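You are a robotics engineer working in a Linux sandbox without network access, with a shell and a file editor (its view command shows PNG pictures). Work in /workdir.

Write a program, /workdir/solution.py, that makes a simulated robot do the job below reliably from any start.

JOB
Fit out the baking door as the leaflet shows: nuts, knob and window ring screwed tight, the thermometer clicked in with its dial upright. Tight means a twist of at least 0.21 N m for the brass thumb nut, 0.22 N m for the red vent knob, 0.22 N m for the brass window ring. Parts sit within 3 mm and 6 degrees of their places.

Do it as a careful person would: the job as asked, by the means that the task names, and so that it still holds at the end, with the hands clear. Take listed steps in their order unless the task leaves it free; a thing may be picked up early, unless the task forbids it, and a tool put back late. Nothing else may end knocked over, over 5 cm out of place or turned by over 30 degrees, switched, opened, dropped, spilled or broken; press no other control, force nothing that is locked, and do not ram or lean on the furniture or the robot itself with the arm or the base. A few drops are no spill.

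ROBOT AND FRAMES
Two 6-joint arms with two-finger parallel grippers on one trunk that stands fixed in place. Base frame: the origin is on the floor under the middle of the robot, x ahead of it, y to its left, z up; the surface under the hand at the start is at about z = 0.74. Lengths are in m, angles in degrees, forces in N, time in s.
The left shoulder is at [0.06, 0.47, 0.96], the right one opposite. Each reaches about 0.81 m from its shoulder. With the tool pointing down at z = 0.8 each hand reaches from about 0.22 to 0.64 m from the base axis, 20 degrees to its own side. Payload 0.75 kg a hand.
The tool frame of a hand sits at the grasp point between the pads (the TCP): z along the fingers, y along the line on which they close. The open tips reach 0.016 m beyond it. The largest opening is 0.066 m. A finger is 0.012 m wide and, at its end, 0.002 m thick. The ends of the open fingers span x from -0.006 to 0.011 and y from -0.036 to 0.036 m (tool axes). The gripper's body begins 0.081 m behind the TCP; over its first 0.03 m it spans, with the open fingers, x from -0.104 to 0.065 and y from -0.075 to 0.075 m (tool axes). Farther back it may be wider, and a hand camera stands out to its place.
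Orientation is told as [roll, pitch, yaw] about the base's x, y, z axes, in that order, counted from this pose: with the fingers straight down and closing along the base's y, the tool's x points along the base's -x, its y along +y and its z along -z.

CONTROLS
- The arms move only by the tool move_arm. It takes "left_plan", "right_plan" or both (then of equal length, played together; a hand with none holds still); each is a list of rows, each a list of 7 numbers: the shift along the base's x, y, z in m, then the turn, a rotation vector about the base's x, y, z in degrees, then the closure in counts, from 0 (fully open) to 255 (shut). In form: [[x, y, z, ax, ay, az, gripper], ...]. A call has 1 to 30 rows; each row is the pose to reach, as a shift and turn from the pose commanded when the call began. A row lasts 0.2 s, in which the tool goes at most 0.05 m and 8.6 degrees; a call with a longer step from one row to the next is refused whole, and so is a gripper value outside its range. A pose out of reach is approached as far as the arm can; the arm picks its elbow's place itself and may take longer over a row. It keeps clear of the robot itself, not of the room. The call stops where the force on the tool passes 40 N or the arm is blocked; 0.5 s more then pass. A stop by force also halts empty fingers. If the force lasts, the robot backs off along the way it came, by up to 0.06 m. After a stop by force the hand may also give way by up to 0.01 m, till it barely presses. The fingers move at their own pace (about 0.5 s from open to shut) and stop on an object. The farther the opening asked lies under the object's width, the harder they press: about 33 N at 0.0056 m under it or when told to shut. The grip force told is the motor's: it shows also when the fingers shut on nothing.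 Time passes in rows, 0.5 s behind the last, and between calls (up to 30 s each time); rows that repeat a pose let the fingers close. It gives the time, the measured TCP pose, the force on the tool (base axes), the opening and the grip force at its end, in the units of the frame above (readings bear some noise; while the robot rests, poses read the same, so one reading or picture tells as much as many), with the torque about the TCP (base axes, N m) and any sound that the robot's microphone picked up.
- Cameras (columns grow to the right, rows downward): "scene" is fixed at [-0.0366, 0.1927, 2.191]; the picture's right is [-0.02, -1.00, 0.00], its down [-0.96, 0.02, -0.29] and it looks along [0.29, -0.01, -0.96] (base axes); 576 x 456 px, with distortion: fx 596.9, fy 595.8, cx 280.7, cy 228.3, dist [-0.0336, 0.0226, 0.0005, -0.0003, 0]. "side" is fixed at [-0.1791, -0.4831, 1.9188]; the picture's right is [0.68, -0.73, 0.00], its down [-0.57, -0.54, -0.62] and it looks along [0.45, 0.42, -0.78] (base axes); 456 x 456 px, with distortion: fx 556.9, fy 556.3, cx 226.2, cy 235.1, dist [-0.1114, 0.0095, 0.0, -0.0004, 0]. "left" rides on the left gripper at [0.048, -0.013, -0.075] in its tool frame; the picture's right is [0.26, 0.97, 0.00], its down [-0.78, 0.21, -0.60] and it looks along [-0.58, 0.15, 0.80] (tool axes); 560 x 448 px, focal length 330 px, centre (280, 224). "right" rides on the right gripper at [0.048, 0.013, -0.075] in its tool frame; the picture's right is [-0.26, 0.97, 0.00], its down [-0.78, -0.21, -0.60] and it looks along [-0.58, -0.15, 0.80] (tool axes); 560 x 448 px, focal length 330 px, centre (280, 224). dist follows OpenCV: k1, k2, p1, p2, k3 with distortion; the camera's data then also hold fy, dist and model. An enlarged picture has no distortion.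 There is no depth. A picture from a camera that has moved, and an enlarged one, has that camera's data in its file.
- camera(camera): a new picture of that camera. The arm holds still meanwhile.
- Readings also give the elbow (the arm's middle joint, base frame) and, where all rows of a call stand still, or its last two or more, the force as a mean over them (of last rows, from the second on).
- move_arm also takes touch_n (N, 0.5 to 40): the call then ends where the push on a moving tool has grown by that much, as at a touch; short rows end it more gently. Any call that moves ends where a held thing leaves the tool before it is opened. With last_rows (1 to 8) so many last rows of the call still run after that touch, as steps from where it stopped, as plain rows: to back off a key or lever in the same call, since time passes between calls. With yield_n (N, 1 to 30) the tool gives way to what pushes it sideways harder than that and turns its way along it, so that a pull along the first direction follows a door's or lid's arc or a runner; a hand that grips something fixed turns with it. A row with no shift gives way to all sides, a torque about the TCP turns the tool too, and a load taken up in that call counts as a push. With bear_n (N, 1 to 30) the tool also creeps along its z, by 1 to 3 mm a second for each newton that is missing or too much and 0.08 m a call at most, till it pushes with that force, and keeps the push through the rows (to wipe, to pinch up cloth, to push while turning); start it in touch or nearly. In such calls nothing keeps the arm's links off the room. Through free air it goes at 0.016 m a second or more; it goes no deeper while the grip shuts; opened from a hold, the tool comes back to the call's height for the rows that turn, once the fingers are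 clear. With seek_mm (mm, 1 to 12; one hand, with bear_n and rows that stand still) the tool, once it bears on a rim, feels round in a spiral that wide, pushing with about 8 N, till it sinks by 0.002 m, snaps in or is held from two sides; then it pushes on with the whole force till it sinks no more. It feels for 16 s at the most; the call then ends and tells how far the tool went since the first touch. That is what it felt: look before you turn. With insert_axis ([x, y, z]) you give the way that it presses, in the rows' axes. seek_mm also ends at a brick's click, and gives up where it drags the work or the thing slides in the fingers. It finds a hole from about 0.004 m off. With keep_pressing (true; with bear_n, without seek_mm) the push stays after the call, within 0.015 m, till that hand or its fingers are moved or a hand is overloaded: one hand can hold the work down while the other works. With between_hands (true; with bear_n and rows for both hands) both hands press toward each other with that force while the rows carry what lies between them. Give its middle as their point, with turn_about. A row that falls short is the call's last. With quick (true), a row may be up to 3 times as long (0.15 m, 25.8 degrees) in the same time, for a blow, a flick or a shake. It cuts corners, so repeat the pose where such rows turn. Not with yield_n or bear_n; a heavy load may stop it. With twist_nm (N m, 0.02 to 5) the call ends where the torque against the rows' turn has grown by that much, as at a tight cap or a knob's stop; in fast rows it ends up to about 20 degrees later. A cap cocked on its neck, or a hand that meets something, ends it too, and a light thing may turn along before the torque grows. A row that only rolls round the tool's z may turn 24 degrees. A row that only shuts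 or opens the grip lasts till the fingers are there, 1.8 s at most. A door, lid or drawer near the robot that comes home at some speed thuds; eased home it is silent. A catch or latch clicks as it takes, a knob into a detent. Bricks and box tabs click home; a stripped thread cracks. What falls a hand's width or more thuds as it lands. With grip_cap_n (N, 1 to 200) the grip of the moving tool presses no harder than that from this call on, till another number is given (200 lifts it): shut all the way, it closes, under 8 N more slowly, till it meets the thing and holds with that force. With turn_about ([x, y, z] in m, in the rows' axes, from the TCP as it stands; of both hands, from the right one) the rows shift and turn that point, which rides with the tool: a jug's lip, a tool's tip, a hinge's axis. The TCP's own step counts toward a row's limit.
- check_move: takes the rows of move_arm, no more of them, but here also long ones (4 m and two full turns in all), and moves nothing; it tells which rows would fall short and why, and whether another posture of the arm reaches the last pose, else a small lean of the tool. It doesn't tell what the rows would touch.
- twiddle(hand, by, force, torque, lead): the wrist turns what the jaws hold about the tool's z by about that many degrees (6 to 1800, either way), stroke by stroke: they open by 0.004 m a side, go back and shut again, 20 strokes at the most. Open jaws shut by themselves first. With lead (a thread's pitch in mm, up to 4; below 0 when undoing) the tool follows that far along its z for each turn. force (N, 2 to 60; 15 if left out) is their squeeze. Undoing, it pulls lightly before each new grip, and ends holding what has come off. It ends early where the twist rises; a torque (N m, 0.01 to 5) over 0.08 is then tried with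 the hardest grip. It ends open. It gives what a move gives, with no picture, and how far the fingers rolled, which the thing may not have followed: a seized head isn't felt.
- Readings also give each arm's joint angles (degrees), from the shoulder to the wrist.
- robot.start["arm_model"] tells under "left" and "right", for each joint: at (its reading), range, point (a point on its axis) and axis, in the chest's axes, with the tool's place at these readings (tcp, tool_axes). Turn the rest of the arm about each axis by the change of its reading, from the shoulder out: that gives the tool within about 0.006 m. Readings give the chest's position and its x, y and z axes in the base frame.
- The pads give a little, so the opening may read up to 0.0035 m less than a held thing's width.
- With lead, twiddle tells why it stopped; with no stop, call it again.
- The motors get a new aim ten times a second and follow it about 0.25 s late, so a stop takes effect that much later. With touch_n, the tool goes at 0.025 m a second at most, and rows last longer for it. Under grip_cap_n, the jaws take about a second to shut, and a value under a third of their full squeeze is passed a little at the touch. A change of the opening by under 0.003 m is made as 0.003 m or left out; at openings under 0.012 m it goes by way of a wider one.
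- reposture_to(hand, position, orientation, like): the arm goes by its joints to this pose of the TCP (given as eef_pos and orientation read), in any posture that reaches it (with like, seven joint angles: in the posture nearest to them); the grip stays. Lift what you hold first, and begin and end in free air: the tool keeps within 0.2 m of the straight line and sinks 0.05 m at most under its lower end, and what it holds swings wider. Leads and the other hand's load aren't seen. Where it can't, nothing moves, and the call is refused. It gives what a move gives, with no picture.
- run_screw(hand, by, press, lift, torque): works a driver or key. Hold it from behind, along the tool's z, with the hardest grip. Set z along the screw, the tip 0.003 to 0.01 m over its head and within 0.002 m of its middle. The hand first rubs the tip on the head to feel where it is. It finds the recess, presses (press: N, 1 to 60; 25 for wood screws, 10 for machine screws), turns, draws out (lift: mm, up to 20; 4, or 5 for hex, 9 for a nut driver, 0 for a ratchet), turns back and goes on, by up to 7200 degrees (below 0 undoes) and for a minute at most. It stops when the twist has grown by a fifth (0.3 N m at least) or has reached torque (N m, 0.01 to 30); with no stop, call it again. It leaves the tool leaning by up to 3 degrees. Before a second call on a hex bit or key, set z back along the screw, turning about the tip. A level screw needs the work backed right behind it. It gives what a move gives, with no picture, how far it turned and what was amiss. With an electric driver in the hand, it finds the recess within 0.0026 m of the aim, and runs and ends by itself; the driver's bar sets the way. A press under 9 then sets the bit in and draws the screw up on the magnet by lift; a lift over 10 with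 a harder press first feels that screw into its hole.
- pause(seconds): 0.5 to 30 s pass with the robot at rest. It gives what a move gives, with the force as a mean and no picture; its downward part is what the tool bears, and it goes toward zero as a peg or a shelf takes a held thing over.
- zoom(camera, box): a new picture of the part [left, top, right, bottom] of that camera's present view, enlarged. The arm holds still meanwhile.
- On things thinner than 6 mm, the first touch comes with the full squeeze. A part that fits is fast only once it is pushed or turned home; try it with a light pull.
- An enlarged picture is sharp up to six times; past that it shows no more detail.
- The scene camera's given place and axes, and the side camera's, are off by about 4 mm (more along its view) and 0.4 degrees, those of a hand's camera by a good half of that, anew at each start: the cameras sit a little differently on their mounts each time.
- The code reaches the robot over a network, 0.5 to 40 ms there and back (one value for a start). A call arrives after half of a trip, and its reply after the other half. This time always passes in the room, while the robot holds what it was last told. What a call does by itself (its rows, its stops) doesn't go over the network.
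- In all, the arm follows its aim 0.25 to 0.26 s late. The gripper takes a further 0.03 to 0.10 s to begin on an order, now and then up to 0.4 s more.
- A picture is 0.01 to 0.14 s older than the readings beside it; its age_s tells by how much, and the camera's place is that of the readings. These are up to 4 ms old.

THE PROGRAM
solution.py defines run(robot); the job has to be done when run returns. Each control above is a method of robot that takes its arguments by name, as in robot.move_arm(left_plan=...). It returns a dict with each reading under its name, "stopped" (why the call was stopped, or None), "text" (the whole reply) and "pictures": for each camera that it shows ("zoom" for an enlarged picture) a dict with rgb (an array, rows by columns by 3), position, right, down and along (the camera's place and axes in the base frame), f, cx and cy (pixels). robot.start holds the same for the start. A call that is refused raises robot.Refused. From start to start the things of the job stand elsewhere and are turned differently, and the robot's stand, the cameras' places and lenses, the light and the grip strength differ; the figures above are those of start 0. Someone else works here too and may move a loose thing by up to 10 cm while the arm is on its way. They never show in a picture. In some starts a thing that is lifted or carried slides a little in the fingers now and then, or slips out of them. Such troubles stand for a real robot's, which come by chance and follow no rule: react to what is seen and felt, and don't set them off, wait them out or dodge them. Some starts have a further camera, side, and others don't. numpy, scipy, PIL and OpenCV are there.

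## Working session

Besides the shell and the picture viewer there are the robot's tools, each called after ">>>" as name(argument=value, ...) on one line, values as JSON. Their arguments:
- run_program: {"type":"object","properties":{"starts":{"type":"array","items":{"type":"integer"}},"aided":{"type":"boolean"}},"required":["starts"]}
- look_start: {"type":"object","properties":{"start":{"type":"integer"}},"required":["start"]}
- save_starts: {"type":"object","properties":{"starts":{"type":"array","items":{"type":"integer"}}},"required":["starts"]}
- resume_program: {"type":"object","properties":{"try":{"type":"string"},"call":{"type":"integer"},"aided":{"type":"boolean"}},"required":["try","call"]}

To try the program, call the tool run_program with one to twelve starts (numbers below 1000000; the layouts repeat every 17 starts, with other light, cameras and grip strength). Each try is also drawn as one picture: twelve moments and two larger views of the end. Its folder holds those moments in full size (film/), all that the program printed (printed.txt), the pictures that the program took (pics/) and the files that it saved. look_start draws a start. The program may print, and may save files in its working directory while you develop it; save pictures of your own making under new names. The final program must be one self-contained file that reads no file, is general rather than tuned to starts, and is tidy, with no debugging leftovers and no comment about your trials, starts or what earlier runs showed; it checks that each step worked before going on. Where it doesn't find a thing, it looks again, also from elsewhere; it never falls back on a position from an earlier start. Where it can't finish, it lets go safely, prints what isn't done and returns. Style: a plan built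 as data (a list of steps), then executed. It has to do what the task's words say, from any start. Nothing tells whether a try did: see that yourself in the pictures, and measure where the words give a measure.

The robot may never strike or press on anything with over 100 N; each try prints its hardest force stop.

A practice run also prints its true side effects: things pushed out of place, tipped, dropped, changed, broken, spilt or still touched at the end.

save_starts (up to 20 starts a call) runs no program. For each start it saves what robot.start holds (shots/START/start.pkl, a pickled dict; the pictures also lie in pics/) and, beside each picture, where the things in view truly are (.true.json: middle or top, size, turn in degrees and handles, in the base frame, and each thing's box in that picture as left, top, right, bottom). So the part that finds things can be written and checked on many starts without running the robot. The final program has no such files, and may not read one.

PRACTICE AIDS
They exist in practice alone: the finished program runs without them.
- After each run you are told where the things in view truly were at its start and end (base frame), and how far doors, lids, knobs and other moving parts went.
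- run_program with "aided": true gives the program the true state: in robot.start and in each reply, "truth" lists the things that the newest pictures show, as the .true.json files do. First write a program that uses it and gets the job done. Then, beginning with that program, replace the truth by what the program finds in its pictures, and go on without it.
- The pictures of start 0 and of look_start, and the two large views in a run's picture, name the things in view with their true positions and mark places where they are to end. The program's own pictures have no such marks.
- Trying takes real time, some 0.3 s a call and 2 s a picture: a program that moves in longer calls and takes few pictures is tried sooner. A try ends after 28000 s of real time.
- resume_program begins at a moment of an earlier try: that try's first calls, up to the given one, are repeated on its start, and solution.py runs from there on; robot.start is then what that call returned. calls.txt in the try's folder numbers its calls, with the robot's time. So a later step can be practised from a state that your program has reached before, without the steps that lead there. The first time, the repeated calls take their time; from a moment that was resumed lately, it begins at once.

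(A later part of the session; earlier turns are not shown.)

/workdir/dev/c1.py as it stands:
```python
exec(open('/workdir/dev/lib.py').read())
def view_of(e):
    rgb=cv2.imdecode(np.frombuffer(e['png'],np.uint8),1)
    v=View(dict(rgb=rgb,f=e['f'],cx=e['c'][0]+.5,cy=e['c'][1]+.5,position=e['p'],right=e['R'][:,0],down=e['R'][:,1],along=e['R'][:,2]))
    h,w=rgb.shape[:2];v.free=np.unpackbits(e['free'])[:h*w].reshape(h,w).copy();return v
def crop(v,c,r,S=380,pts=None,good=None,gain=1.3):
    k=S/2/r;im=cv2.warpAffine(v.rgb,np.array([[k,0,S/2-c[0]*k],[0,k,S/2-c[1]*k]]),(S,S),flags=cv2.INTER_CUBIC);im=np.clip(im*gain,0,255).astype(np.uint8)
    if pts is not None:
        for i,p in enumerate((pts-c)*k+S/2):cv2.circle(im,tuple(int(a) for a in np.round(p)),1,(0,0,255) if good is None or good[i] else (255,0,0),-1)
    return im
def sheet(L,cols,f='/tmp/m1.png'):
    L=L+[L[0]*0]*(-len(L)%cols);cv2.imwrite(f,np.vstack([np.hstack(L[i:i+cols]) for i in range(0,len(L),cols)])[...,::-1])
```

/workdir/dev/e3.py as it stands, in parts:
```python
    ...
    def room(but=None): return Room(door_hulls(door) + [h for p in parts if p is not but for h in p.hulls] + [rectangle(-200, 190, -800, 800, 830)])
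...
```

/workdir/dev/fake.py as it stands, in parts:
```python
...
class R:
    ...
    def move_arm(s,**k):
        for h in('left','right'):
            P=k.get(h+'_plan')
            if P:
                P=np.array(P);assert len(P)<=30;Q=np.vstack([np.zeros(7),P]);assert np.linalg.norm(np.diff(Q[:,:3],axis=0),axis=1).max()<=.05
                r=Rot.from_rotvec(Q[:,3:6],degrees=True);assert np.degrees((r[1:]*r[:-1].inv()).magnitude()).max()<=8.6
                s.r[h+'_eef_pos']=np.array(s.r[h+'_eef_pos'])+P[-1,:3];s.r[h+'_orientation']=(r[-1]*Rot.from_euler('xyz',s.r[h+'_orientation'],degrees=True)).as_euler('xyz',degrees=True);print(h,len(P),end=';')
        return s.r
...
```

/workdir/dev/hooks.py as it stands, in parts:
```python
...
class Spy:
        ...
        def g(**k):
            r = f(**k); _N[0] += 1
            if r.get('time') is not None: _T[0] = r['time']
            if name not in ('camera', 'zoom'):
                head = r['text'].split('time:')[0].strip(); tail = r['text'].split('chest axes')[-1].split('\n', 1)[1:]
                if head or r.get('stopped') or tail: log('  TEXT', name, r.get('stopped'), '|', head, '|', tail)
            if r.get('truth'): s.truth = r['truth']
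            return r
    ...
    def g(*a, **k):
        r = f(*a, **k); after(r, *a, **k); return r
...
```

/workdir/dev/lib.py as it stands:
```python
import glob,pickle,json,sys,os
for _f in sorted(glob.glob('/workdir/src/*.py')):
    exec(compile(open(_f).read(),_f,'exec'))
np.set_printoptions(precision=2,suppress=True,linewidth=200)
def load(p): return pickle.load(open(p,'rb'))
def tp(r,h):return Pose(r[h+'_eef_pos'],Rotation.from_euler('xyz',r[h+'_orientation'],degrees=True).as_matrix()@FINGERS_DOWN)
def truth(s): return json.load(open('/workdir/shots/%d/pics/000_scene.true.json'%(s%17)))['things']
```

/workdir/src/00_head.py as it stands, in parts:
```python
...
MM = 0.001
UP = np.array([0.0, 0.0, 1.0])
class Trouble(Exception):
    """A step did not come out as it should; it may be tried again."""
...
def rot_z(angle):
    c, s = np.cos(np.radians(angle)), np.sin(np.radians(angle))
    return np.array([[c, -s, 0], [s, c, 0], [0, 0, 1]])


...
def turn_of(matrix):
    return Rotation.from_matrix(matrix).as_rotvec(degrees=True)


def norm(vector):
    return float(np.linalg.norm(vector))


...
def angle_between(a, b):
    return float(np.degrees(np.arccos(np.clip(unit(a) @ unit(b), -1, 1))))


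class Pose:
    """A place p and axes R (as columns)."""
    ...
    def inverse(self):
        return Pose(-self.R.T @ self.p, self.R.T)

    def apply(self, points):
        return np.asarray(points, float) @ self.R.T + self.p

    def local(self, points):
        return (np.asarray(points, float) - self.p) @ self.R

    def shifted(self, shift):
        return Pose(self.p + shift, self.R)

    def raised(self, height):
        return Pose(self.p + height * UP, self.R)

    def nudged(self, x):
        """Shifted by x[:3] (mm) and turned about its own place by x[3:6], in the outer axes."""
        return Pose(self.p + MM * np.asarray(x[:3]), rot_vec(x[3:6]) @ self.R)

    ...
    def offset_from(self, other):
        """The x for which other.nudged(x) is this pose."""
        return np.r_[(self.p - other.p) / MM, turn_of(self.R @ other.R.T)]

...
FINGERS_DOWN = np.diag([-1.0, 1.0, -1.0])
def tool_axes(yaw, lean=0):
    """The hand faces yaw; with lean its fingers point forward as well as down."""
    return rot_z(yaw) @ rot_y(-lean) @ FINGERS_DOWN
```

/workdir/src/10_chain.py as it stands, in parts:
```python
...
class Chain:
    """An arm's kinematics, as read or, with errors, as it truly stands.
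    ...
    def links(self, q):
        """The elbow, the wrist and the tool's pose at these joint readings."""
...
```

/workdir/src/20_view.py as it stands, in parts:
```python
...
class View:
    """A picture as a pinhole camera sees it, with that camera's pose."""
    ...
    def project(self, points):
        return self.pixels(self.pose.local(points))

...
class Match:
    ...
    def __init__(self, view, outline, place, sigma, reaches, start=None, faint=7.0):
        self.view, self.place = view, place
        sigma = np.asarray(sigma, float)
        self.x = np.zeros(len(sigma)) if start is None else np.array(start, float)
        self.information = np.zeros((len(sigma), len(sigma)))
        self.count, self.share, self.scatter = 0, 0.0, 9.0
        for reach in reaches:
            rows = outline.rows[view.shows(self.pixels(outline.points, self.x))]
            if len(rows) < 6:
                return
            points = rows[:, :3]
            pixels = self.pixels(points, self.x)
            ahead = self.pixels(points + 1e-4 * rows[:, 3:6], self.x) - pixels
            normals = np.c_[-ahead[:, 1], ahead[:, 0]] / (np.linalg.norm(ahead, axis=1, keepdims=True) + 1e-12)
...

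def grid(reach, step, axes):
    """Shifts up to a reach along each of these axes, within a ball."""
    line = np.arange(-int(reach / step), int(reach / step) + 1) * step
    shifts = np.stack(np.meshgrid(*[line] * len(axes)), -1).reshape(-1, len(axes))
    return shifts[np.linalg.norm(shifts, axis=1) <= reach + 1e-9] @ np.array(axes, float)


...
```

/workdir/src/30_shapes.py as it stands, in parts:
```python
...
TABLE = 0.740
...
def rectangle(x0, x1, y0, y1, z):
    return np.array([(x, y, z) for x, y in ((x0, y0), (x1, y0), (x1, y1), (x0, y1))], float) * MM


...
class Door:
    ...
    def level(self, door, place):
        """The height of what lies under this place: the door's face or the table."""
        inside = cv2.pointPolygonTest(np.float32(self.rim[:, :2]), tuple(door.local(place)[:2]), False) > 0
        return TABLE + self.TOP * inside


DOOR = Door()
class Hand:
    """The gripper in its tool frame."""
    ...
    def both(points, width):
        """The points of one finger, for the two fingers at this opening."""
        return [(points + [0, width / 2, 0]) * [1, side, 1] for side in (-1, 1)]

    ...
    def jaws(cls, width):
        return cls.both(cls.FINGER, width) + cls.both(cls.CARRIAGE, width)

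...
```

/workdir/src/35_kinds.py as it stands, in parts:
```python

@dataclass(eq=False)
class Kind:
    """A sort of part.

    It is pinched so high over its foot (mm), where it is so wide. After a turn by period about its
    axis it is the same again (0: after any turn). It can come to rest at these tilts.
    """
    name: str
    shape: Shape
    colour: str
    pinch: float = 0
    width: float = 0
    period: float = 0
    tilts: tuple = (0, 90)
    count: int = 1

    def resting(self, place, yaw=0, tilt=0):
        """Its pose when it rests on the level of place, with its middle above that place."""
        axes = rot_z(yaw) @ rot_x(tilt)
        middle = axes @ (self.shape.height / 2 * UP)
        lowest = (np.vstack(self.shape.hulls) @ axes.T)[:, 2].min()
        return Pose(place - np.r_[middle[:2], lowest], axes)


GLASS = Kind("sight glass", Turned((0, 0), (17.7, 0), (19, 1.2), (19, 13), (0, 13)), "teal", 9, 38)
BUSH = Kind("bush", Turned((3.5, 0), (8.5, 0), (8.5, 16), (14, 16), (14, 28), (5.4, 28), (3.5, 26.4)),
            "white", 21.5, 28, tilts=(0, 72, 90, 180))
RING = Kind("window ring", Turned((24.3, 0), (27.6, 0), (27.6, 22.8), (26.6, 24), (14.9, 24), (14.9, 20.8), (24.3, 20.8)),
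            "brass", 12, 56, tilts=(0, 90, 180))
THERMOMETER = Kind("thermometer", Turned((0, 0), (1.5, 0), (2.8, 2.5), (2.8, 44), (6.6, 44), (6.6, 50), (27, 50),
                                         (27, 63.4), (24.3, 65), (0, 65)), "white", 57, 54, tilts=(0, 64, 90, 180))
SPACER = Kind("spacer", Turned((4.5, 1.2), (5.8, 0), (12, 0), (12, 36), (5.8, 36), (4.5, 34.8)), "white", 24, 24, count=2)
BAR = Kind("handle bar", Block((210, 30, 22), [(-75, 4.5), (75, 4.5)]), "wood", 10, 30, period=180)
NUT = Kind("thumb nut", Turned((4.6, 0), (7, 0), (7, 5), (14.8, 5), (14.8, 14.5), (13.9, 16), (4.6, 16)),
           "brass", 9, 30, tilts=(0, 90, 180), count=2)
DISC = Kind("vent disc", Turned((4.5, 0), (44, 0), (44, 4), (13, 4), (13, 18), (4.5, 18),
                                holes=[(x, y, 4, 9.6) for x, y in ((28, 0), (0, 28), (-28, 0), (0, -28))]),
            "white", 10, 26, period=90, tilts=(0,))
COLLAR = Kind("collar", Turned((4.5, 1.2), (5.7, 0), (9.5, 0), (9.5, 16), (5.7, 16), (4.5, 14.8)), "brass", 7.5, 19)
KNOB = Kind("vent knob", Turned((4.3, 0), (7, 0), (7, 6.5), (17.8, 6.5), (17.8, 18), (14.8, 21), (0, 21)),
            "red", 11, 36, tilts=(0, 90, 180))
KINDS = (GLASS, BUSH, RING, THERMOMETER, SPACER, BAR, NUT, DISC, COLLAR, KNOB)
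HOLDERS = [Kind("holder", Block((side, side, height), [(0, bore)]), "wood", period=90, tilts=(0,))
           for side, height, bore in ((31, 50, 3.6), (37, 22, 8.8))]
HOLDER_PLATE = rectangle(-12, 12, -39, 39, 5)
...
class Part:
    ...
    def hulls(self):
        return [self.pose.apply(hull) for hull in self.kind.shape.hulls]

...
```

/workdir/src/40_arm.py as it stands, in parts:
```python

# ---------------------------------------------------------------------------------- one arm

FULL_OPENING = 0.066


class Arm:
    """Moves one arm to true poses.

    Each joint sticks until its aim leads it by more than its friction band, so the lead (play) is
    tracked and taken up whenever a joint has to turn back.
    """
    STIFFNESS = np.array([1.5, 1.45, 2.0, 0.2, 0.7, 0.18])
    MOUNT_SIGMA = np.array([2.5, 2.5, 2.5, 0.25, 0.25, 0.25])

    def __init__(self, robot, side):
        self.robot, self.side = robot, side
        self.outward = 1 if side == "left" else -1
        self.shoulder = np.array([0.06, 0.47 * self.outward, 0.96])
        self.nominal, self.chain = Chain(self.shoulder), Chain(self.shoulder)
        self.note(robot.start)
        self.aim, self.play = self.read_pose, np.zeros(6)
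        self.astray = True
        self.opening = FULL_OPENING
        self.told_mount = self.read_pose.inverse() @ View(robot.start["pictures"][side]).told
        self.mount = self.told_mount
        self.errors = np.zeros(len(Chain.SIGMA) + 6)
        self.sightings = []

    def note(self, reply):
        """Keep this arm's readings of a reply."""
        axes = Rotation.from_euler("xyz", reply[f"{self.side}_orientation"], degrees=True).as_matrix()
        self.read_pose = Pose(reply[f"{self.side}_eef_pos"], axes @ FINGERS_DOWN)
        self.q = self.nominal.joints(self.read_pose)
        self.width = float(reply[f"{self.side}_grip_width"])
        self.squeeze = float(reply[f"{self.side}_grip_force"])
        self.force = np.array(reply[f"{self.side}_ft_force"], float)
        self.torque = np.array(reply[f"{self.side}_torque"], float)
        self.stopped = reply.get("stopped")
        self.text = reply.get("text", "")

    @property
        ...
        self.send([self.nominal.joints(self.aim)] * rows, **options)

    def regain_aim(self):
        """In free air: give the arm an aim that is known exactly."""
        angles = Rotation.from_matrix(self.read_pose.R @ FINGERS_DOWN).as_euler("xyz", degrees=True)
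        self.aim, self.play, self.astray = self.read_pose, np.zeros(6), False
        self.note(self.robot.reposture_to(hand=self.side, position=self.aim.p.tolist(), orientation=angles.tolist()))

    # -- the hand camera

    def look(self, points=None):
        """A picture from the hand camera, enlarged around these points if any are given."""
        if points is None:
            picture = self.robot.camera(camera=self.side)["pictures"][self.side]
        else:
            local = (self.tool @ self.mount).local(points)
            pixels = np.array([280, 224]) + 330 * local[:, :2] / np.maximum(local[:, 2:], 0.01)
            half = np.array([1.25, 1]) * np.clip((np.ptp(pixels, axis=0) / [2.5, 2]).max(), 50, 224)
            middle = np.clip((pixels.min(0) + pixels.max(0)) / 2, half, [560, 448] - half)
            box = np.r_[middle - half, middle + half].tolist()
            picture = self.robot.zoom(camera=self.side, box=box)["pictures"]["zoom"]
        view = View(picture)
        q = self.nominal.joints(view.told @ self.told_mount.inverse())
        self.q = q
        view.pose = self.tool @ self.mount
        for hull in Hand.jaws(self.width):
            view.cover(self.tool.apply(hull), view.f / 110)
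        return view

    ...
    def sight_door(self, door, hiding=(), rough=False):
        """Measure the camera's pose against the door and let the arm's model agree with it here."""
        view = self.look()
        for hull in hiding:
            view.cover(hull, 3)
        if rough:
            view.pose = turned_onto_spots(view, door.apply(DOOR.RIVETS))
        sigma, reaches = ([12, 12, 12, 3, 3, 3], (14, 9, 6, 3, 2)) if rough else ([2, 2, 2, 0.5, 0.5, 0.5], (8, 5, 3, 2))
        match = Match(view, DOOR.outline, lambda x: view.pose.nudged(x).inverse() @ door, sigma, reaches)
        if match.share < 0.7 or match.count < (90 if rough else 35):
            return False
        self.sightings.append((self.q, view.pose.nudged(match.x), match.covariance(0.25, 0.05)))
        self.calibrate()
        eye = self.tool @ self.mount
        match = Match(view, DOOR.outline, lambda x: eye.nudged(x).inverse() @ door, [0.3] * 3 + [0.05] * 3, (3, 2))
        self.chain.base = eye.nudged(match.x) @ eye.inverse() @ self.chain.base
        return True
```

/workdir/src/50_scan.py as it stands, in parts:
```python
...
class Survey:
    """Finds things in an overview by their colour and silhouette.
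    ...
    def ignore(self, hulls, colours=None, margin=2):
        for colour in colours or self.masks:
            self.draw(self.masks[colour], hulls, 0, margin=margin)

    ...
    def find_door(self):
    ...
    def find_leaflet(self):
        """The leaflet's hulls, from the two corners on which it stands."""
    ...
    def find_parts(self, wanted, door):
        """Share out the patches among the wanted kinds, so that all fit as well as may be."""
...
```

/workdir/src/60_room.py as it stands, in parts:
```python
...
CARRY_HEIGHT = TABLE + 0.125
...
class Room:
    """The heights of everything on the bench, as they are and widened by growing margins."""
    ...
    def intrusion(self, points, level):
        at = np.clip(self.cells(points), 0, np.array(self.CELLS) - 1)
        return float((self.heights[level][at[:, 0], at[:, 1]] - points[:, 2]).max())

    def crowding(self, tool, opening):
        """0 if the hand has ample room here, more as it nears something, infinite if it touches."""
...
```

```bash
cd /workdir; python3 - <<'E'
s=open('src/40_arm.py').read()
a=s.index('    # -- the hand camera')
cam=s[a:]
head='''

# ---------------------------------------------------------------------------------- one arm

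FULL_OPENING = 0.066
TCP = np.zeros(3)


class Arm:
    """Moves one arm to true poses.

    A joint sticks until its aim leads it by more than its friction band, so each move adds that
    lead. Rows without a turn are followed most exactly, so fine moves are plain shifts.
    """
    STIFFNESS = np.array([1.5, 1.45, 2.6, 0.26, 0.87, 0.18])
    MOUNT_SIGMA = np.array([2.5, 2.5, 2.5, 0.25, 0.25, 0.25])

    def __init__(self, robot, side):
        self.robot, self.side = robot, side
        self.outward = 1 if side == "left" else -1
        self.shoulder = np.array([0.06, 0.47 * self.outward, 0.96])
        self.nominal, self.chain = Chain(self.shoulder), Chain(self.shoulder)
        self.note(robot.start)
        self.aim = self.read_pose
        self.opening = FULL_OPENING
        self.told_mount = self.read_pose.inverse() @ View(robot.start["pictures"][side]).told
        self.mount = self.told_mount
        self.errors = np.zeros(len(Chain.SIGMA) + 6)
        self.sightings = []
        self.heard = ""

    def note(self, reply):
        """Keep this arm's readings of a reply."""
        axes = Rotation.from_euler("xyz", reply[f"{self.side}_orientation"], degrees=True).as_matrix()
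        self.read_pose = Pose(reply[f"{self.side}_eef_pos"], axes @ FINGERS_DOWN)
        self.q = self.nominal.joints(self.read_pose)
        self.width = float(reply[f"{self.side}_grip_width"])
        self.torque = np.array(reply[f"{self.side}_torque"], float)

    @property
    def tool(self):
        return self.chain.tool(self.q)

    @property
    def lead(self):
        return self.solved(self.nominal, self.aim) - self.q

    def solved(self, chain, tool):
        q = chain.joints(tool)
        if q is None:
            raise Trouble(f"the {self.side} arm cannot reach that far")
        return q

    @staticmethod
    def band(q):
        upper, fore = np.sin(np.radians([q[1] + 11.3, q[1] + q[2]]))
        return np.array([0.12, max(0.45 + 0.9 * upper + 0.3 * fore, 0.5), 0.25 + 0.35 * fore, 0.26, 0.28, 0.22])

    def miss(self, goal, tip=TCP):
        return goal.apply(tip) - self.tool.apply(tip)

    # -- motion

    def follow(self, aims, **options):
        """Send these aims as rows, in as many calls as that needs."""
        aims, closure = list(aims), 255 * (1 - self.opening / FULL_OPENING)
        while aims:
            rows = []
            while aims and len(rows) < 30 and not (rows and norm(rows[-1][3:6]) > 155):
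                end = aims.pop(0)
                rows.append(np.r_[end.p - self.aim.p, turn_of(end.R @ self.aim.R.T), closure].round(6).tolist())
            reply = self.robot.move_arm(**{f"{self.side}_plan": rows}, **options)
            self.note(reply)
            self.heard += reply["text"]
            self.aim = self.read_pose if reply["stopped"] else end
            if reply["stopped"]:
                raise Trouble(f"the {self.side} arm {reply['stopped']}")

    def send(self, aims, **options):
        """Lead the aim through these joint angles."""
        poses, last = [], self.q + self.lead
        for q in aims:
            step = self.nominal.tool(q).offset_from(self.nominal.tool(last))
            rolls = np.abs(q - last)[:5].max() < 1e-4
            parts = int(1 + max(norm(step[:3]) / 46, np.abs(q - last).max() / 23 if rolls else norm(step[3:]) / 8.2))
            poses += [self.nominal.tool(last + (q - last) * (k + 1) / parts) for k in range(parts)]
            last = q
        self.follow(poses, **options)

    def shift(self, *shifts):
        self.follow([self.aim.shifted(shift) for shift in shifts])

    def roll(self, *angles):
        self.send([self.q + self.lead + angle * np.eye(6)[5] for angle in angles])

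    def drive(self, path, touching=False, push=0):
        """Take the joints through a path; push is a further lead. A free move shows how far the aim is off."""
        last, lead = self.q, np.clip(self.lead, -self.band(self.q), self.band(self.q))
        aims, run = [], np.zeros(6)
        for q in path:
            step = np.where(np.abs(q - last) > 0.02, q - last, 0)
            ahead = np.where(step != 0, np.sign(step) * self.band(q), lead)
            if not aims and np.abs(ahead - lead).max() > 0.5:
                aims.append(last + lead + 0.8 * (ahead - lead) + push)
            last, lead, run = last + step, ahead, np.where(run * step < 0, 0, run) + step
            aims.append(last + lead + push)
        self.send(aims)
        if not touching:
            if norm(self.miss(self.chain.tool(last))) > 0.025:
                self.relax()
                raise Trouble(f"the {self.side} arm is held up")
            self.aim = self.nominal.tool(aims[-1] - 0.7 * np.clip(last - self.q, -1.5, 1.5) * (np.abs(run) > 1))

    def relax(self):
        """Stop pushing: friction alone holds the arm where it is."""
        self.send([self.q])

    def pushing(self, tip, newtons):
        """The joints' leads with which this point of the tool frame presses straight down."""
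        sinking = np.array([self.tool.apply(tip) - self.chain.tool(self.q + 0.01 * e).apply(tip) for e in np.eye(6)])
        levers = np.degrees(sinking[:, 2] / 0.01)
        return newtons * levers / self.STIFFNESS + np.clip(levers / 0.1, -1, 1) * self.band(self.q)

    def glide(self, goal, step=0.03):
        """Move in a straight line, slowing toward the end."""
        start, way = self.tool, goal.offset_from(self.tool)
        count = int(1 + 1.4 * max(norm(way[:3]) * MM / step, norm(way[3:]) / 8))
        shares = np.sin(np.pi / 2 * np.arange(1, count + 1) / count)
        self.drive([self.solved(self.chain, start.nudged(share * way)) for share in shares])

    def swing(self, *stations):
        """Move joint by joint through these joint angles."""
        path, last = [], self.q
        for q in stations:
            way = self.chain.tool(q).offset_from(self.chain.tool(last))
            count = int(1 + max(norm(way[:3]) / 40, norm(way[3:]) / 7.5, np.abs(q - last).max() / 9))
            path += [last + (q - last) * (k + 1) / count for k in range(count)]
            last = q
        self.drive(path + [last])

    def settle(self, goal, tip, within):
        """Come down onto the goal, again and again from the same side, until the tip stands over its place."""
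        self.glide(goal, 0.015)
        sinking = self.solved(self.nominal, self.read_pose.raised(-0.01)) - self.q
        sense = np.array([1, 1, np.sign(sinking[2]), 0, 0, 0])
        back = self.nominal.links(self.q - sense * (2.1 * self.band(self.q) + 0.15))[1] - self.nominal.links(self.q)[1]
        back = back * min(1, 0.04 / norm(back)) + 5 * MM * UP
        for _ in range(6):
            miss = self.miss(goal, tip)
            if norm(miss) > 0.012:
                self.glide(goal, 0.015)
                continue
            self.shift(*(miss + share * back for share in (0.8, 1, 0.5, 0.15, 0)))
            miss = self.miss(goal, tip)
            if norm(miss[:2]) < within and abs(miss[2]) < 2 * MM:
                return

    def grip(self, opening, rows=2, **options):
        self.opening = opening
        self.follow([self.aim] * rows, **options)

'''
cam=cam.replace('''        view = View(picture)
        q = self.nominal.joints(view.told @ self.told_mount.inverse())
        self.q = q
''','''        view = View(picture)
        self.read_pose = view.told @ self.told_mount.inverse()
        self.q = self.nominal.joints(self.read_pose)
''')
cam=cam.replace('''        """Measure the camera's pose against the door and let the arm's model agree with it here."""''','''        """Measure the camera's pose against the door and let the arm's model agree with it here.

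        Gives whether the door was found; None if too little of it is in sight.
        """''')
cam=cam.replace('''        if match.share < 0.7 or match.count < (90 if rough else 35):
            return False
''','''        if match.share < 0.6 or match.count < (90 if rough else 35):
            return False if match.share < 0.4 and len(match.rows) > 60 else None
''')
open('src/40_arm.py','w').write(head+cam)
s=open('src/20_view.py').read()
s=s.replace("self.count, self.share, self.scatter = 0, 0.0, 9.0","self.rows, self.count, self.share, self.scatter = [], 0, 0.0, 9.0")
s=s.replace("\n\n\n\ndef grid","\n\n\ndef grid")
open('src/20_view.py','w').write(s)
s=open('src/35_kinds.py').read()
s=s.replace('"brass", 9, 30,','"brass", 10.5, 30,').replace('"red", 11, 36,','"red", 12, 36,')
open('src/35_kinds.py','w').write(s)

s=open('src/60_room.py').read()
a=s.index('@dataclass\nclass Grasp')
s=s[:a]+'''@dataclass
class Grasp:
    """A way to hold a kind of part: the hand faces yaw in the part's frame and leans from its axis."""
    kind: Kind
    yaw: float
    lean: float

    def tool(self, pose):
        axes = tool_axes(self.yaw, self.lean)
        pads = MM * np.array([0 if self.lean == 0 else 2.5, 0, 8 if self.kind is THERMOMETER else 13])
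        return pose @ Pose(self.kind.pinch * MM * UP - axes @ pads, axes)

    @property
    def opening(self):
        return min((self.kind.width + 15) * MM, FULL_OPENING)


NO_LOAD = np.zeros((0, 3))
HAND_CORNERS = np.vstack(Hand.jaws(FULL_OPENING) + Hand.BODY)


def aloft(tool, load=NO_LOAD):
    """The tool's pose straight above this one at which hand and load clear everything on the door."""
    lowest = tool.apply(np.vstack([HAND_CORNERS, load]))[:, 2].min()
    return tool.raised(max(CARRY_HEIGHT - lowest, 0.02))


def strain(arm, room, grasp, pose, lifted=True):
    """How awkward it is for the arm to hold a part at this pose so; infinite if it cannot."""
    tool = grasp.tool(pose)
    if tool.R[2, 2] > -0.48 or abs(tool.R[2, 1]) > 0.15:
        return np.inf
    q, leeway = arm.chain.joints(tool), arm.chain.leeway(tool)
    if leeway < 0 or q[2] < 39:
        return np.inf
    if lifted:
        leeway = min(leeway, 4 + arm.chain.leeway(aloft(tool, tool.local(pose.apply(np.vstack(grasp.kind.shape.hulls))))))
    if leeway < 2:
        return np.inf
    lean = angle_between(tool.R[:, 2], -UP)
    posture = 0.02 * np.abs(q[[3, 5]]).sum() + 0.5 * max(52 - q[2], 0) + max(8 - leeway, 0)
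    return room.crowding(tool, grasp.opening) + 0.2 * lean + 0.004 * lean ** 2 + posture


class Router:
    """Chooses the arm and the grasp with which to carry a part, by way of a resting place if need be."""
    LEANS = [lean for lean in range(-152, 153, 8) if abs(lean) <= 64 or abs(lean) >= 120]
    RESTS = MM * np.array([(x, side * y, 0) for side in (1, -1)
                           for x, y in ((-110, 120), (-65, 120), (25, 130), (-110, 250), (20, 250))] + [(35, 0, 0)])

    def __init__(self, arms, room, kind):
        self.arms, self.room, self.kind, self.known = arms, room, kind, {}

    def holds(self, arm, pose, lean):
        """The strain and yaw of each grasp that is possible at this pose."""
        if (arm, pose, lean) not in self.known:
            yaws = (0, 180) if self.kind is BAR else (90, 270) if 20 < pose.tilt < 160 else range(0, 360, 15)
            strains = [(strain(arm, self.room, Grasp(self.kind, yaw, lean), pose), yaw) for yaw in yaws]
            self.known[arm, pose, lean] = [item for item in strains if item[0] < np.inf]
        return self.known[arm, pose, lean]

    def leg(self, source, target):
        """The least strain, with its arm, its grasp and the target turned to suit."""
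        best = (np.inf,)
        for arm in self.arms:
            for lean in self.LEANS:
                if all(abs(pose.tilt - abs(lean)) < 62 for pose in (source, target)):
                    pairs = [(a + b, start, end) for a, start in self.holds(arm, source, lean)
                             for b, end in self.holds(arm, target, lean) if (end - start) % (self.kind.period or 1) == 0]
                    if pairs and min(pairs)[0] < best[0]:
                        cost, start, end = min(pairs)
                        best = (cost, arm, Grasp(self.kind, start, lean), target @ Pose(R=rot_z(end - start)))
        return best

    def rests(self, source, door):
        """Free places on the door and beside it, with the part upright or lying."""
        lying = self.kind is THERMOMETER or source.tilt > 120
        yaws = range(0, 360, 45) if lying else (0, 45, 90, 135) if self.kind is BAR else [0]
        for place in door.apply(self.RESTS):
            place[2] = DOOR.level(door, place)
            for yaw in yaws:
                rest = self.kind.resting(place, door.yaw + yaw, 90 * lying)
                corners = rest.apply(np.vstack(self.kind.shape.hulls))
                points = np.vstack([place + share * (corners - place) for share in np.linspace(0, 1, 7)])
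                points[:, 2] = place[2]
                if self.room.intrusion(points, 2) < MM and all(DOOR.level(door, point) == place[2] for point in corners):
                    yield rest

    def route(self, source, seat, door):
        """The whole way's strain, and the first leg's arm, grasp and target, and whether that is the seat."""
        cost, *leg = self.leg(source, seat)
        best = (cost, *leg, True)
        if cost > 45:
            for rest in self.rests(source, door):
                onward = self.leg(rest, seat)[0] + 30
                if onward < best[0]:
                    cost, *leg = self.leg(source, rest)
                    best = min(best, (cost + onward, *leg, False), key=lambda way: way[0])
        return best


def turning_grasp(arms, room, kind, seat):
    """The arm and the grasp that turn a seated part best, and by how much they can turn it clockwise."""
    best = (np.inf,)
    for arm in arms:
        for lean in (0, 12, 20, 28, 36, 44, -12, -20, -28):
            yaws = range(0, 360, 5)
            strains = [strain(arm, room, Grasp(kind, yaw, lean), seat, lifted=False) for yaw in yaws]
            joints = [arm.chain.joints(Grasp(kind, yaw, lean).tool(seat)) for yaw in yaws]
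            for first in range(72):
                run = []
                while len(run) < (26 if lean else 66) and strains[first - len(run)] < np.inf and (
                        not run or np.abs(joints[first - len(run)] - joints[first - len(run) + 1]).max() < 15):
                    run.append(strains[first - len(run)])
                stroke, grasp = 5 * len(run) - 5, Grasp(kind, yaws[first], lean)
                if stroke >= 30 and np.mean(run) + 1500 / stroke < best[0] and strain(arm, room, grasp, seat) < np.inf:
                    best = (np.mean(run) + 1500 / stroke, arm, grasp, stroke)
    if best[0] == np.inf:
        raise Trouble(f"no hand can turn the {kind.name}")
    return best[1:]
'''
open('src/60_room.py','w').write(s)
E
cat > dev/c6.py <<'E'
exec(open('/workdir/dev/c1.py').read());import time
NAMES = {'long ceramic spacer': SPACER, 'wooden handle bar': BAR, 'steel vent disc': DISC, 'short brass collar': COLLAR, 'round sight glass': GLASS,
         'stepped ceramic bush': BUSH, 'brass thumb nut': NUT, 'red vent knob': KNOB, 'brass window ring': RING, 'oven thermometer': THERMOMETER}
class R0: pass
for n in map(int,sys.argv[1:]):
    r=R0();r.start=load(f'shots/{n}/start.pkl');arms=[Arm(r,'left'),Arm(r,'right')]
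    v=view_of(load(f'plans/{n}.pkl'));S=Survey(v);door=S.find_door();S.ignore([door.apply(DOOR.rim)],['any','iron']);S.ignore([door.apply(h) for h in DOOR.hulls[1:]])
    lf=S.find_leaflet();S.ignore(lf);hs=S.find_parts(HOLDERS,door);ps=S.find_parts([k for k in KINDS for _ in range(k.count)],door)
    fixed=lf+[h for p in hs for h in p.hulls]+[h.pose.p+HOLDER_PLATE for h in hs]+[door.apply(h) for h in DOOR.hulls]+[rectangle(-200,185,-800,800,830)]
    at=lambda p,z=0,yaw=0:door@Pose(p+z*MM*UP,rot_z(yaw))
    steps=[(GLASS,at(DOOR.WINDOW)),(BUSH,at(DOOR.SOCKET,-16)),(RING,at(DOOR.WINDOW,-7)),(THERMOMETER,at(DOOR.SOCKET,-32)),(SPACER,at(DOOR.STUDS[0])),(SPACER,at(DOOR.STUDS[1])),(BAR,at(DOOR.STUDS.mean(0),36,90)),(NUT,at(DOOR.STUDS[0],58)),(NUT,at(DOOR.STUDS[1],58)),(DISC,at(DOOR.VENT)),(COLLAR,at(DOOR.VENT,18)),(KNOB,at(DOOR.VENT,34))]
    done=[];out=[];t=time.time()
    for k,seat in steps:
        p=[p for p in ps if p.kind is k and p not in done][0];rm=Room(fixed+[h for o in ps if o is not p for h in o.hulls]);o=k.name.split()[-1]
        for i in range(3):
            w=Router(arms,rm,k).route(p.pose,seat,door)
            if w[0]==np.inf:o+=' NONE';break
            o+=' %.0f%s%d'%(w[0],w[1].side[0],w[2].lean);p.pose=w[3]
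            if w[4]:break
        p.pose=seat;done.append(p)
        if k in(RING,NUT,KNOB,THERMOMETER):
            try:a,g,s=turning_grasp(arms,rm,k,seat);o+=' [%s%d %d]'%(a.side[0],g.lean,s)
            except Trouble:o+=' [NONE]'
        out.append(o)
    print(n,'%.0fs'%(time.time()-t),' | '.join(out),flush=True)
E
export OMP_NUM_THREADS=1 OPENBLAS_NUM_THREADS=1; mv src/70_hands.py /tmp/70_old.py; (python3 dev/c6.py 1 2 3 & python3 dev/c6.py 11 12 13; wait)
```

```text
11 31s glass 63r40 | bush 58r32 5l8 | ring 71r0 40l40 [l44 30] | thermometer 5l8 [l12 125] | spacer 6l0 | spacer 17l16 | bar 6l8 | nut 0l0 [l0 325] | nut 11l16 [l20 115] | disc 17r24 | collar 23r-24 | knob 14r24 [l0 325]
1 43s glass 93r-40 0l0 | bush 35r8 0l0 | ring 41r8 6l0 [l0 325] | thermometer 66l-56 [l0 325] | spacer 17l24 | spacer 2l0 | bar 6l-8 | nut 0l0 [l0 320] | nut 1l0 [l0 320] | disc 17l16 | collar 24l0 | knob 33r40 [l0 325]
12 25s glass 16r-16 | bush 30r0 0l0 | ring 40r40 [l12 125] | thermometer 49l16 [l0 320] | spacer 0l0 | spacer 1l0 | bar 2l0 | nut 0l0 [l0 325] | nut 30l-32 [l0 325] | disc 8r-8 | collar 12r8 | knob 6r8 [l0 325]
2 15s glass 7r8 | bush 43r40 | ring 13r8 [r12 120] | thermometer 39l48 [l0 325] | spacer 7l0 | spacer 11l-16 | bar 1l0 | nut 0l0 [l0 325] | nut 10l8 [r0 325] | disc 1r0 | collar 6r0 | knob 20r24 [r0 325]
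13 27s glass 20r-24 | bush 46r16 4l8 | ring 9r0 [r0 325] | thermometer 91l-120 40l48 [l12 125] | spacer 1l0 | spacer 24l-24 | bar 7l8 | nut 0l0 [l0 325] | nut 15l24 [r0 325] | disc 10r16 | collar 6r0 | knob 0r0 [r0 320]
3 32s glass 20r-16 | bush 64r40 0l0 | ring 23r16 [l12 105] | thermometer NONE [l0 325] | spacer 65l-40 | spacer 11l-8 | bar 2l0 | nut 7l8 [l0 325] | nut 0l0 [l0 325] | disc 13r8 | collar 13r8 | knob 7r8 [l0 320]
```

```bash
cd /workdir; export OMP_NUM_THREADS=1 OPENBLAS_NUM_THREADS=1; sed -i 's/    LEANS = \[lean for lean in range(-152, 153, 8) if abs(lean) <= 64 or abs(lean) >= 120\]/    LEANS = range(-152, 153, 8)/' src/60_room.py; python3 dev/c6.py 3 & python3 - <<'E'
exec(open('/workdir/dev/c1.py').read())
r=type('R',(),{})();r.start=load('shots/11/start.pkl');A=Arm(r,'left')
print([(j['range']) for j in r.start['arm_model']['left']['joints']] if 'joints' in r.start['arm_model']['left'] else str(r.start['arm_model']['left'])[:900])
door=Pose([.495,.09,TABLE]);rm=Room([door.apply(h) for h in DOOR.hulls]);seat=door@Pose(DOOR.WINDOW-7*MM*UP)
for pinch in (12,18):
  RING.pinch=pinch
  for lean in (28,32,36,40,44,50):
    o=''
    for yaw in range(-100,21,5):
        t=Grasp(RING,yaw,lean).tool(seat);q=A.chain.joints(t)
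        o+='  ..' if q is None else ' %2d%s'%(q[2],'x' if rm.crowding(t,.066)==np.inf else 's' if q[4]<18 else ' ')
    print(pinch,lean,o)
E
wait
```

```text
{'at': [53.68, 25.56, 0.0, 66.65, 0.06, 88.59, 53.6], 'range': [[-175.0, 175.0], [-104.0, 70.0], [0.0, 0.0], [2.0, 178.0], [-175.0, 175.0], [-105.0, 126.0], [-175.0, 175.0]], 'point': [[0.06, 0.47, -0.048], [0.06, 0.47, 0.0], [0.06, 0.47, 0.0], [0.1685, 0.3224, 0.2449], [0.2868, 0.1614, 0.2372], [0.346, 0.0809, 0.2334], [0.3451, 0.082, 0.1286]], 'axis': [[0.0, 0.0, -1.0], [0.8057, 0.5923, 0.0], [0.0, 0.0, 0.0], [0.8057, 0.5923, 0.0], [-0.5918, 0.8051, 0.0386], [0.8057, 0.5923, -0.001], [0.0091, -0.0106, 0.9999]], 'slides': [False, False, False, False, False, False, False], 'tcp': [0.3443, 0.083, 0.0336], 'tool_axes': [[-1.0, 0.0006, 0.0083], [0.0007, 0.9999, 0.0106], [-0.0083, 0.0106, -0.9999]]}
12 28   ..  ..  ..  ..  .. 23  30  34  38  40  41x 42x 42x 42  41  39  37  33x 28x 19x  ..  ..  ..  ..  ..
12 32   ..  ..  ..  .. 28  35  40  43  46  48x 49x 50x 50x 50x 49x 48  45x 42x 38x 33x 25x  ..  ..  ..  ..
12 36   ..  ..  .. 29  37  42  47  50  53  55  56x 57x 57x 57x 56x 54x 52x 49x 45x 41x 35x 25x  ..  ..  ..
12 40   ..  .. 25  36  43  48  52  56  58  60  61x 62x 62x 62x 61x 59x 57x 55x 51x 47x 41x 33x 18x  ..  ..
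12 44   ..  .. 32  41  48  53  57  60  63  65  66x 67x 67x 66x 66x 64x 62x 59x 55x 51x 46x 38x 28x  ..  ..
12 50   .. 25  38  46  53  58  62  65  68  70s 71x 72x 72x 72x 71x 69x 67x 64x 61x 56x 51x 44x 35x 13x  ..
18 28   ..  ..  ..  ..  .. 22  30  34  37  40  41x 42x 42x 42  41  39  36  33x 28x 18x  ..  ..  ..  ..  ..
18 32   ..  ..  ..  .. 28  35  40  43  46  48  49x 50x 50x 50x 49  47  45x 42x 38x 33x 25x  ..  ..  ..  ..
18 36   ..  ..  .. 29  37  42  47  50  53  55  56x 57x 57x 56x 56x 54x 52  49x 45x 41x 34x 25x  ..  ..  ..
18 40   ..  .. 25  36  43  48  52  56  58  60  61x 62x 62x 62x 61x 59x 57x 55x 51x 47x 41x 33x 18x  ..  ..
18 44   ..  .. 32  41  48  53  57  60  63  65  66x 67x 67x 67x 66x 64x 62x 59x 56x 51x 46x 38x 28x  ..  ..
18 50   .. 25  38  47  53  58  62  66  68  70s 72x 72x 73x 72x 71x 70x 67x 64x 61x 56x 51x 44x 35x 15x  ..
3 35s glass 20r-16 | bush 64r40 0l0 | ring 23r16 [l12 105] | thermometer NONE [l0 325] | spacer 65l-40 | spacer 11l-8 | bar 2l0 | nut 7l8 [l0 325] | nut 0l0 [l0 325] | disc 13r8 | collar 13r8 | knob 7r8 [l0 320]
```

```bash
cd /workdir; export OMP_NUM_THREADS=1 OPENBLAS_NUM_THREADS=1; sed -i 's/if stroke >= 30 and/if stroke >= 20 and/' src/60_room.py; python3 - <<'E'
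src=open('dev/c6.py').read().split("    done=[]")[0];import sys;sys.argv=['',3];exec(src)
p=[p for p in ps if p.kind is THERMOMETER][0];rm=Room(fixed+[h for o in ps if o is not p for h in o.hulls]);A=arms[0]
print(p.pose.p,p.waist,p.pose.R[:,2],hs[0].pose.p,hs[0].pose.yaw)
for yaw in(90,270):
  for lean in range(-152,153,8):
    t=Grasp(THERMOMETER,yaw,lean).tool(p.pose)
    if t.R[2,2]<-.48 and lean%16==8:
        f=t.apply(np.vstack(Hand.both(rm.FINGER,.066)));b=t.apply(np.vstack(Hand.both(rm.CARRIAGE,.066)+[rm.BODY]))
        print(yaw,lean,A.chain.joints(t).round(),rm.crowding(t,.066),'%.1f %.1f'%(rm.intrusion(f,0)*1e3,rm.intrusion(b,1)*1e3))
im=v.rgb.copy();c=v.project(p.waist)
for h in p.hulls+hs[0].hulls:cv2.polylines(v.rgb,[cv2.convexHull(np.int32(v.project(h)))],True,(255,0,255),1)
a=crop(v,c,70,500);v.rgb=im;sheet([a,crop(v,c,70,500)],2)
for s in range(17):print(s,[(t['centre'],t['yaw'],t['tilt']) for t in truth(s) if 'therm' in t['name']][:1],end=' ')
E
```

```text
[0.38 0.44 0.77] [0.32 0.46 0.77] [-0.97  0.24 -0.  ] [0.36 0.48 0.74] 90.38302759612138
90 -136 [ -7.  40. 104.   5.  82.   4.] inf 27.6 9.8
90 -120 [ -6.  29. 116.   4.  65.   5.] inf 25.5 -21.0
90 -104 [ -5.  20. 128.   3.  46.   7.] inf 27.8 -27.7
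90 -88 [ -3.  12. 140.  -1.  26.  12.] inf 26.2 -35.4
90 -72 [  0.   9. 152. -63.   5.  77.] inf 30.1 -39.3
90 -56 [   5.   13.  161. -158.   29.  176.] inf 29.3 -19.3
90 -40 [  12.   30.  167. -158.   66. -172.] inf 29.0 32.6
270 40 [  13.   32.  167. -158.   68.    9.] inf 29.6 87.4
270 56 [   6.   14.  162. -158.   30.   -3.] inf 29.2 48.8
270 72 [  1.   9. 153. -74.   5. -93.] inf 30.0 0.8
270 88 [  -3.   12.  141.   -1.   25. -168.] inf 31.4 -35.3
270 104 [  -5.   19.  129.    3.   46. -173.] inf 27.9 -26.1
270 120 [  -6.   28.  117.    4.   64. -175.] inf 25.3 -17.7
270 136 [  -7.   39.  105.    5.   82. -176.] inf 27.4 -18.7
0 [([0.332, 0.56, 0.756], 158.0, 64)] 1 [([0.41, 0.666, 0.767], 82.0, 90)] 2 [([0.453, 0.382, 0.767], -139.0, 90)] 3 [([0.352, 0.455, 0.767], -10.0, 90)] 4 [([0.451, 0.343, 0.767], -65.0, 90)] 5 [([0.395, 0.623, 0.767], 89.0, 90)] 6 [([0.291, 0.59, 0.767], -146.0, 90)] 7 [([0.382, 0.319, 0.767], 96.0, 90)] 8 [([0.278, 0.461, 0.767], -141.0, 90)] 9 [([0.412, 0.352, 0.767], 70.0, 90)] 10 [([0.39, 0.553, 0.767], 179.0, 90)] 11 [([0.46, 0.485, 0.778], -90.0, 0)] 12 [([0.395, 0.511, 0.756], -48.0, 64)] 13 [([0.281, 0.308, 0.767], 7.0, 90)] 14 [([0.34, 0.45, 0.767], 99.0, 90)] 15 [([0.323, 0.528, 0.767], 132.0, 90)] 16 [([0.364, 0.413, 0.767], -9.0, 90)] 
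```

View /tmp/m1.png

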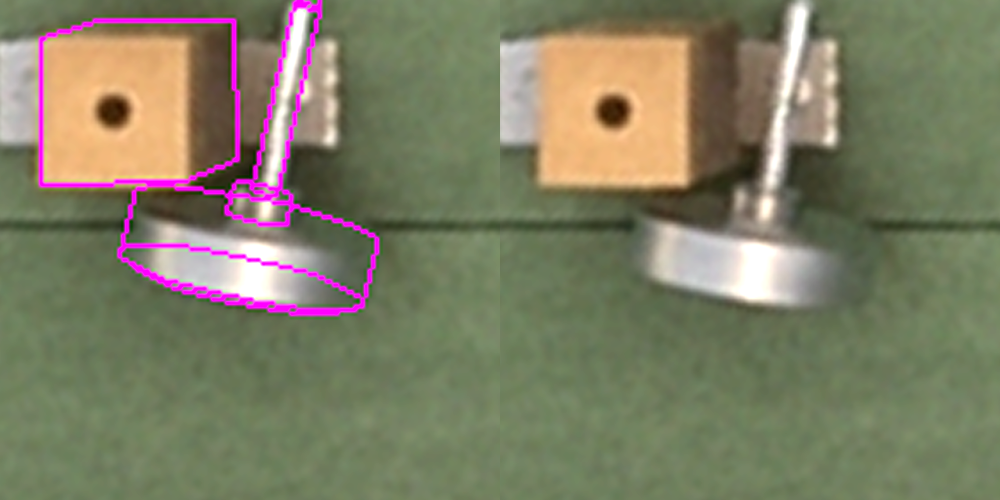

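>>> save_starts(starts=[20,37,17,29,28,31,33])

```text
shots/20: start.pkl, pics/000_scene.true.json, pics/000_right.true.json, pics/000_left.true.json, pics/000_side.true.json
shots/37: start.pkl, pics/000_scene.true.json, pics/000_right.true.json, pics/000_left.true.json, pics/000_side.true.json
shots/17: start.pkl, pics/000_scene.true.json, pics/000_right.true.json, pics/000_left.true.json, pics/000_side.true.json
shots/29: start.pkl, pics/000_scene.true.json, pics/000_right.true.json, pics/000_left.true.json, pics/000_side.true.json
shots/28: start.pkl, pics/000_scene.true.json, pics/000_right.true.json, pics/000_left.true.json, pics/000_side.true.json
shots/31: start.pkl, pics/000_scene.true.json, pics/000_right.true.json, pics/000_left.true.json, pics/000_side.true.json
shots/33: start.pkl, pics/000_scene.true.json, pics/000_right.true.json, pics/000_left.true.json, pics/000_side.true.json
```

```bash
cd /workdir; export OMP_NUM_THREADS=1 OPENBLAS_NUM_THREADS=1; python3 - <<'E'
s=open('src/60_room.py').read()
a=s.index('@dataclass\nclass Grasp');b=s.index('NO_LOAD =')
s=s[:a]+'''@dataclass
class Grasp:
    """A way to hold a kind of part: the hand faces yaw in the part's frame and leans from its axis.

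    With a roll of 90 degrees it pinches the thermometer's dial by its faces instead of its rim.
    """
    kind: Kind
    yaw: float
    lean: float
    roll: float = 0

    def tool(self, pose):
        axes = tool_axes(self.yaw, self.lean) @ rot_z(self.roll)
        pads = [0 if self.lean == 0 else 2.5, 0, 30 if self.roll else 8 if self.kind is THERMOMETER else 13]
        return pose @ Pose(MM * (self.kind.pinch * UP - axes @ pads), axes)

    @property
    def width(self):
        return (15 if self.roll else self.kind.width) * MM

    @property
    def opening(self):
        return min(self.width + 14 * MM, FULL_OPENING)


'''+s[b:]
s=s.replace('''    LEANS = range(-152, 153, 8)
''','')
s=s.replace('''self.arms, self.room, self.kind, self.known = arms, room, kind, {}
''','''self.arms, self.room, self.kind, self.known = arms, room, kind, {}
        self.styles = [(lean, 0) for lean in range(-152, 153, 8)] + [(90, 90), (90, -90)] * (kind is THERMOMETER)
''')
s=s.replace("def holds(self, arm, pose, lean):","def holds(self, arm, pose, style):").replace("(arm, pose, lean) not in","(arm, pose, style) not in").replace("self.known[arm, pose, lean]","self.known[arm, pose, style]").replace("Grasp(self.kind, yaw, lean), pose)","Grasp(self.kind, yaw, *style), pose)")
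s=s.replace("for lean in self.LEANS:","for style in self.styles:").replace("abs(pose.tilt - abs(lean))","abs(pose.tilt - abs(style[0]))").replace("self.holds(arm, source, lean)","self.holds(arm, source, style)").replace("self.holds(arm, target, lean)","self.holds(arm, target, style)").replace("Grasp(self.kind, start, lean)","Grasp(self.kind, start, *style)")
open('src/60_room.py','w').write(s)
E
python3 dev/c6.py 3
```

```text
3 33s glass 20r-16 | bush 64r40 0l0 | ring 23r16 [l12 105] | thermometer 96l90 39l40 [l0 325] | spacer 65l-40 | spacer 11l-8 | bar 2l0 | nut 7l8 [l0 325] | nut 0l0 [l0 325] | disc 13r8 | collar 13r8 | knob 7r8 [l0 320]
```

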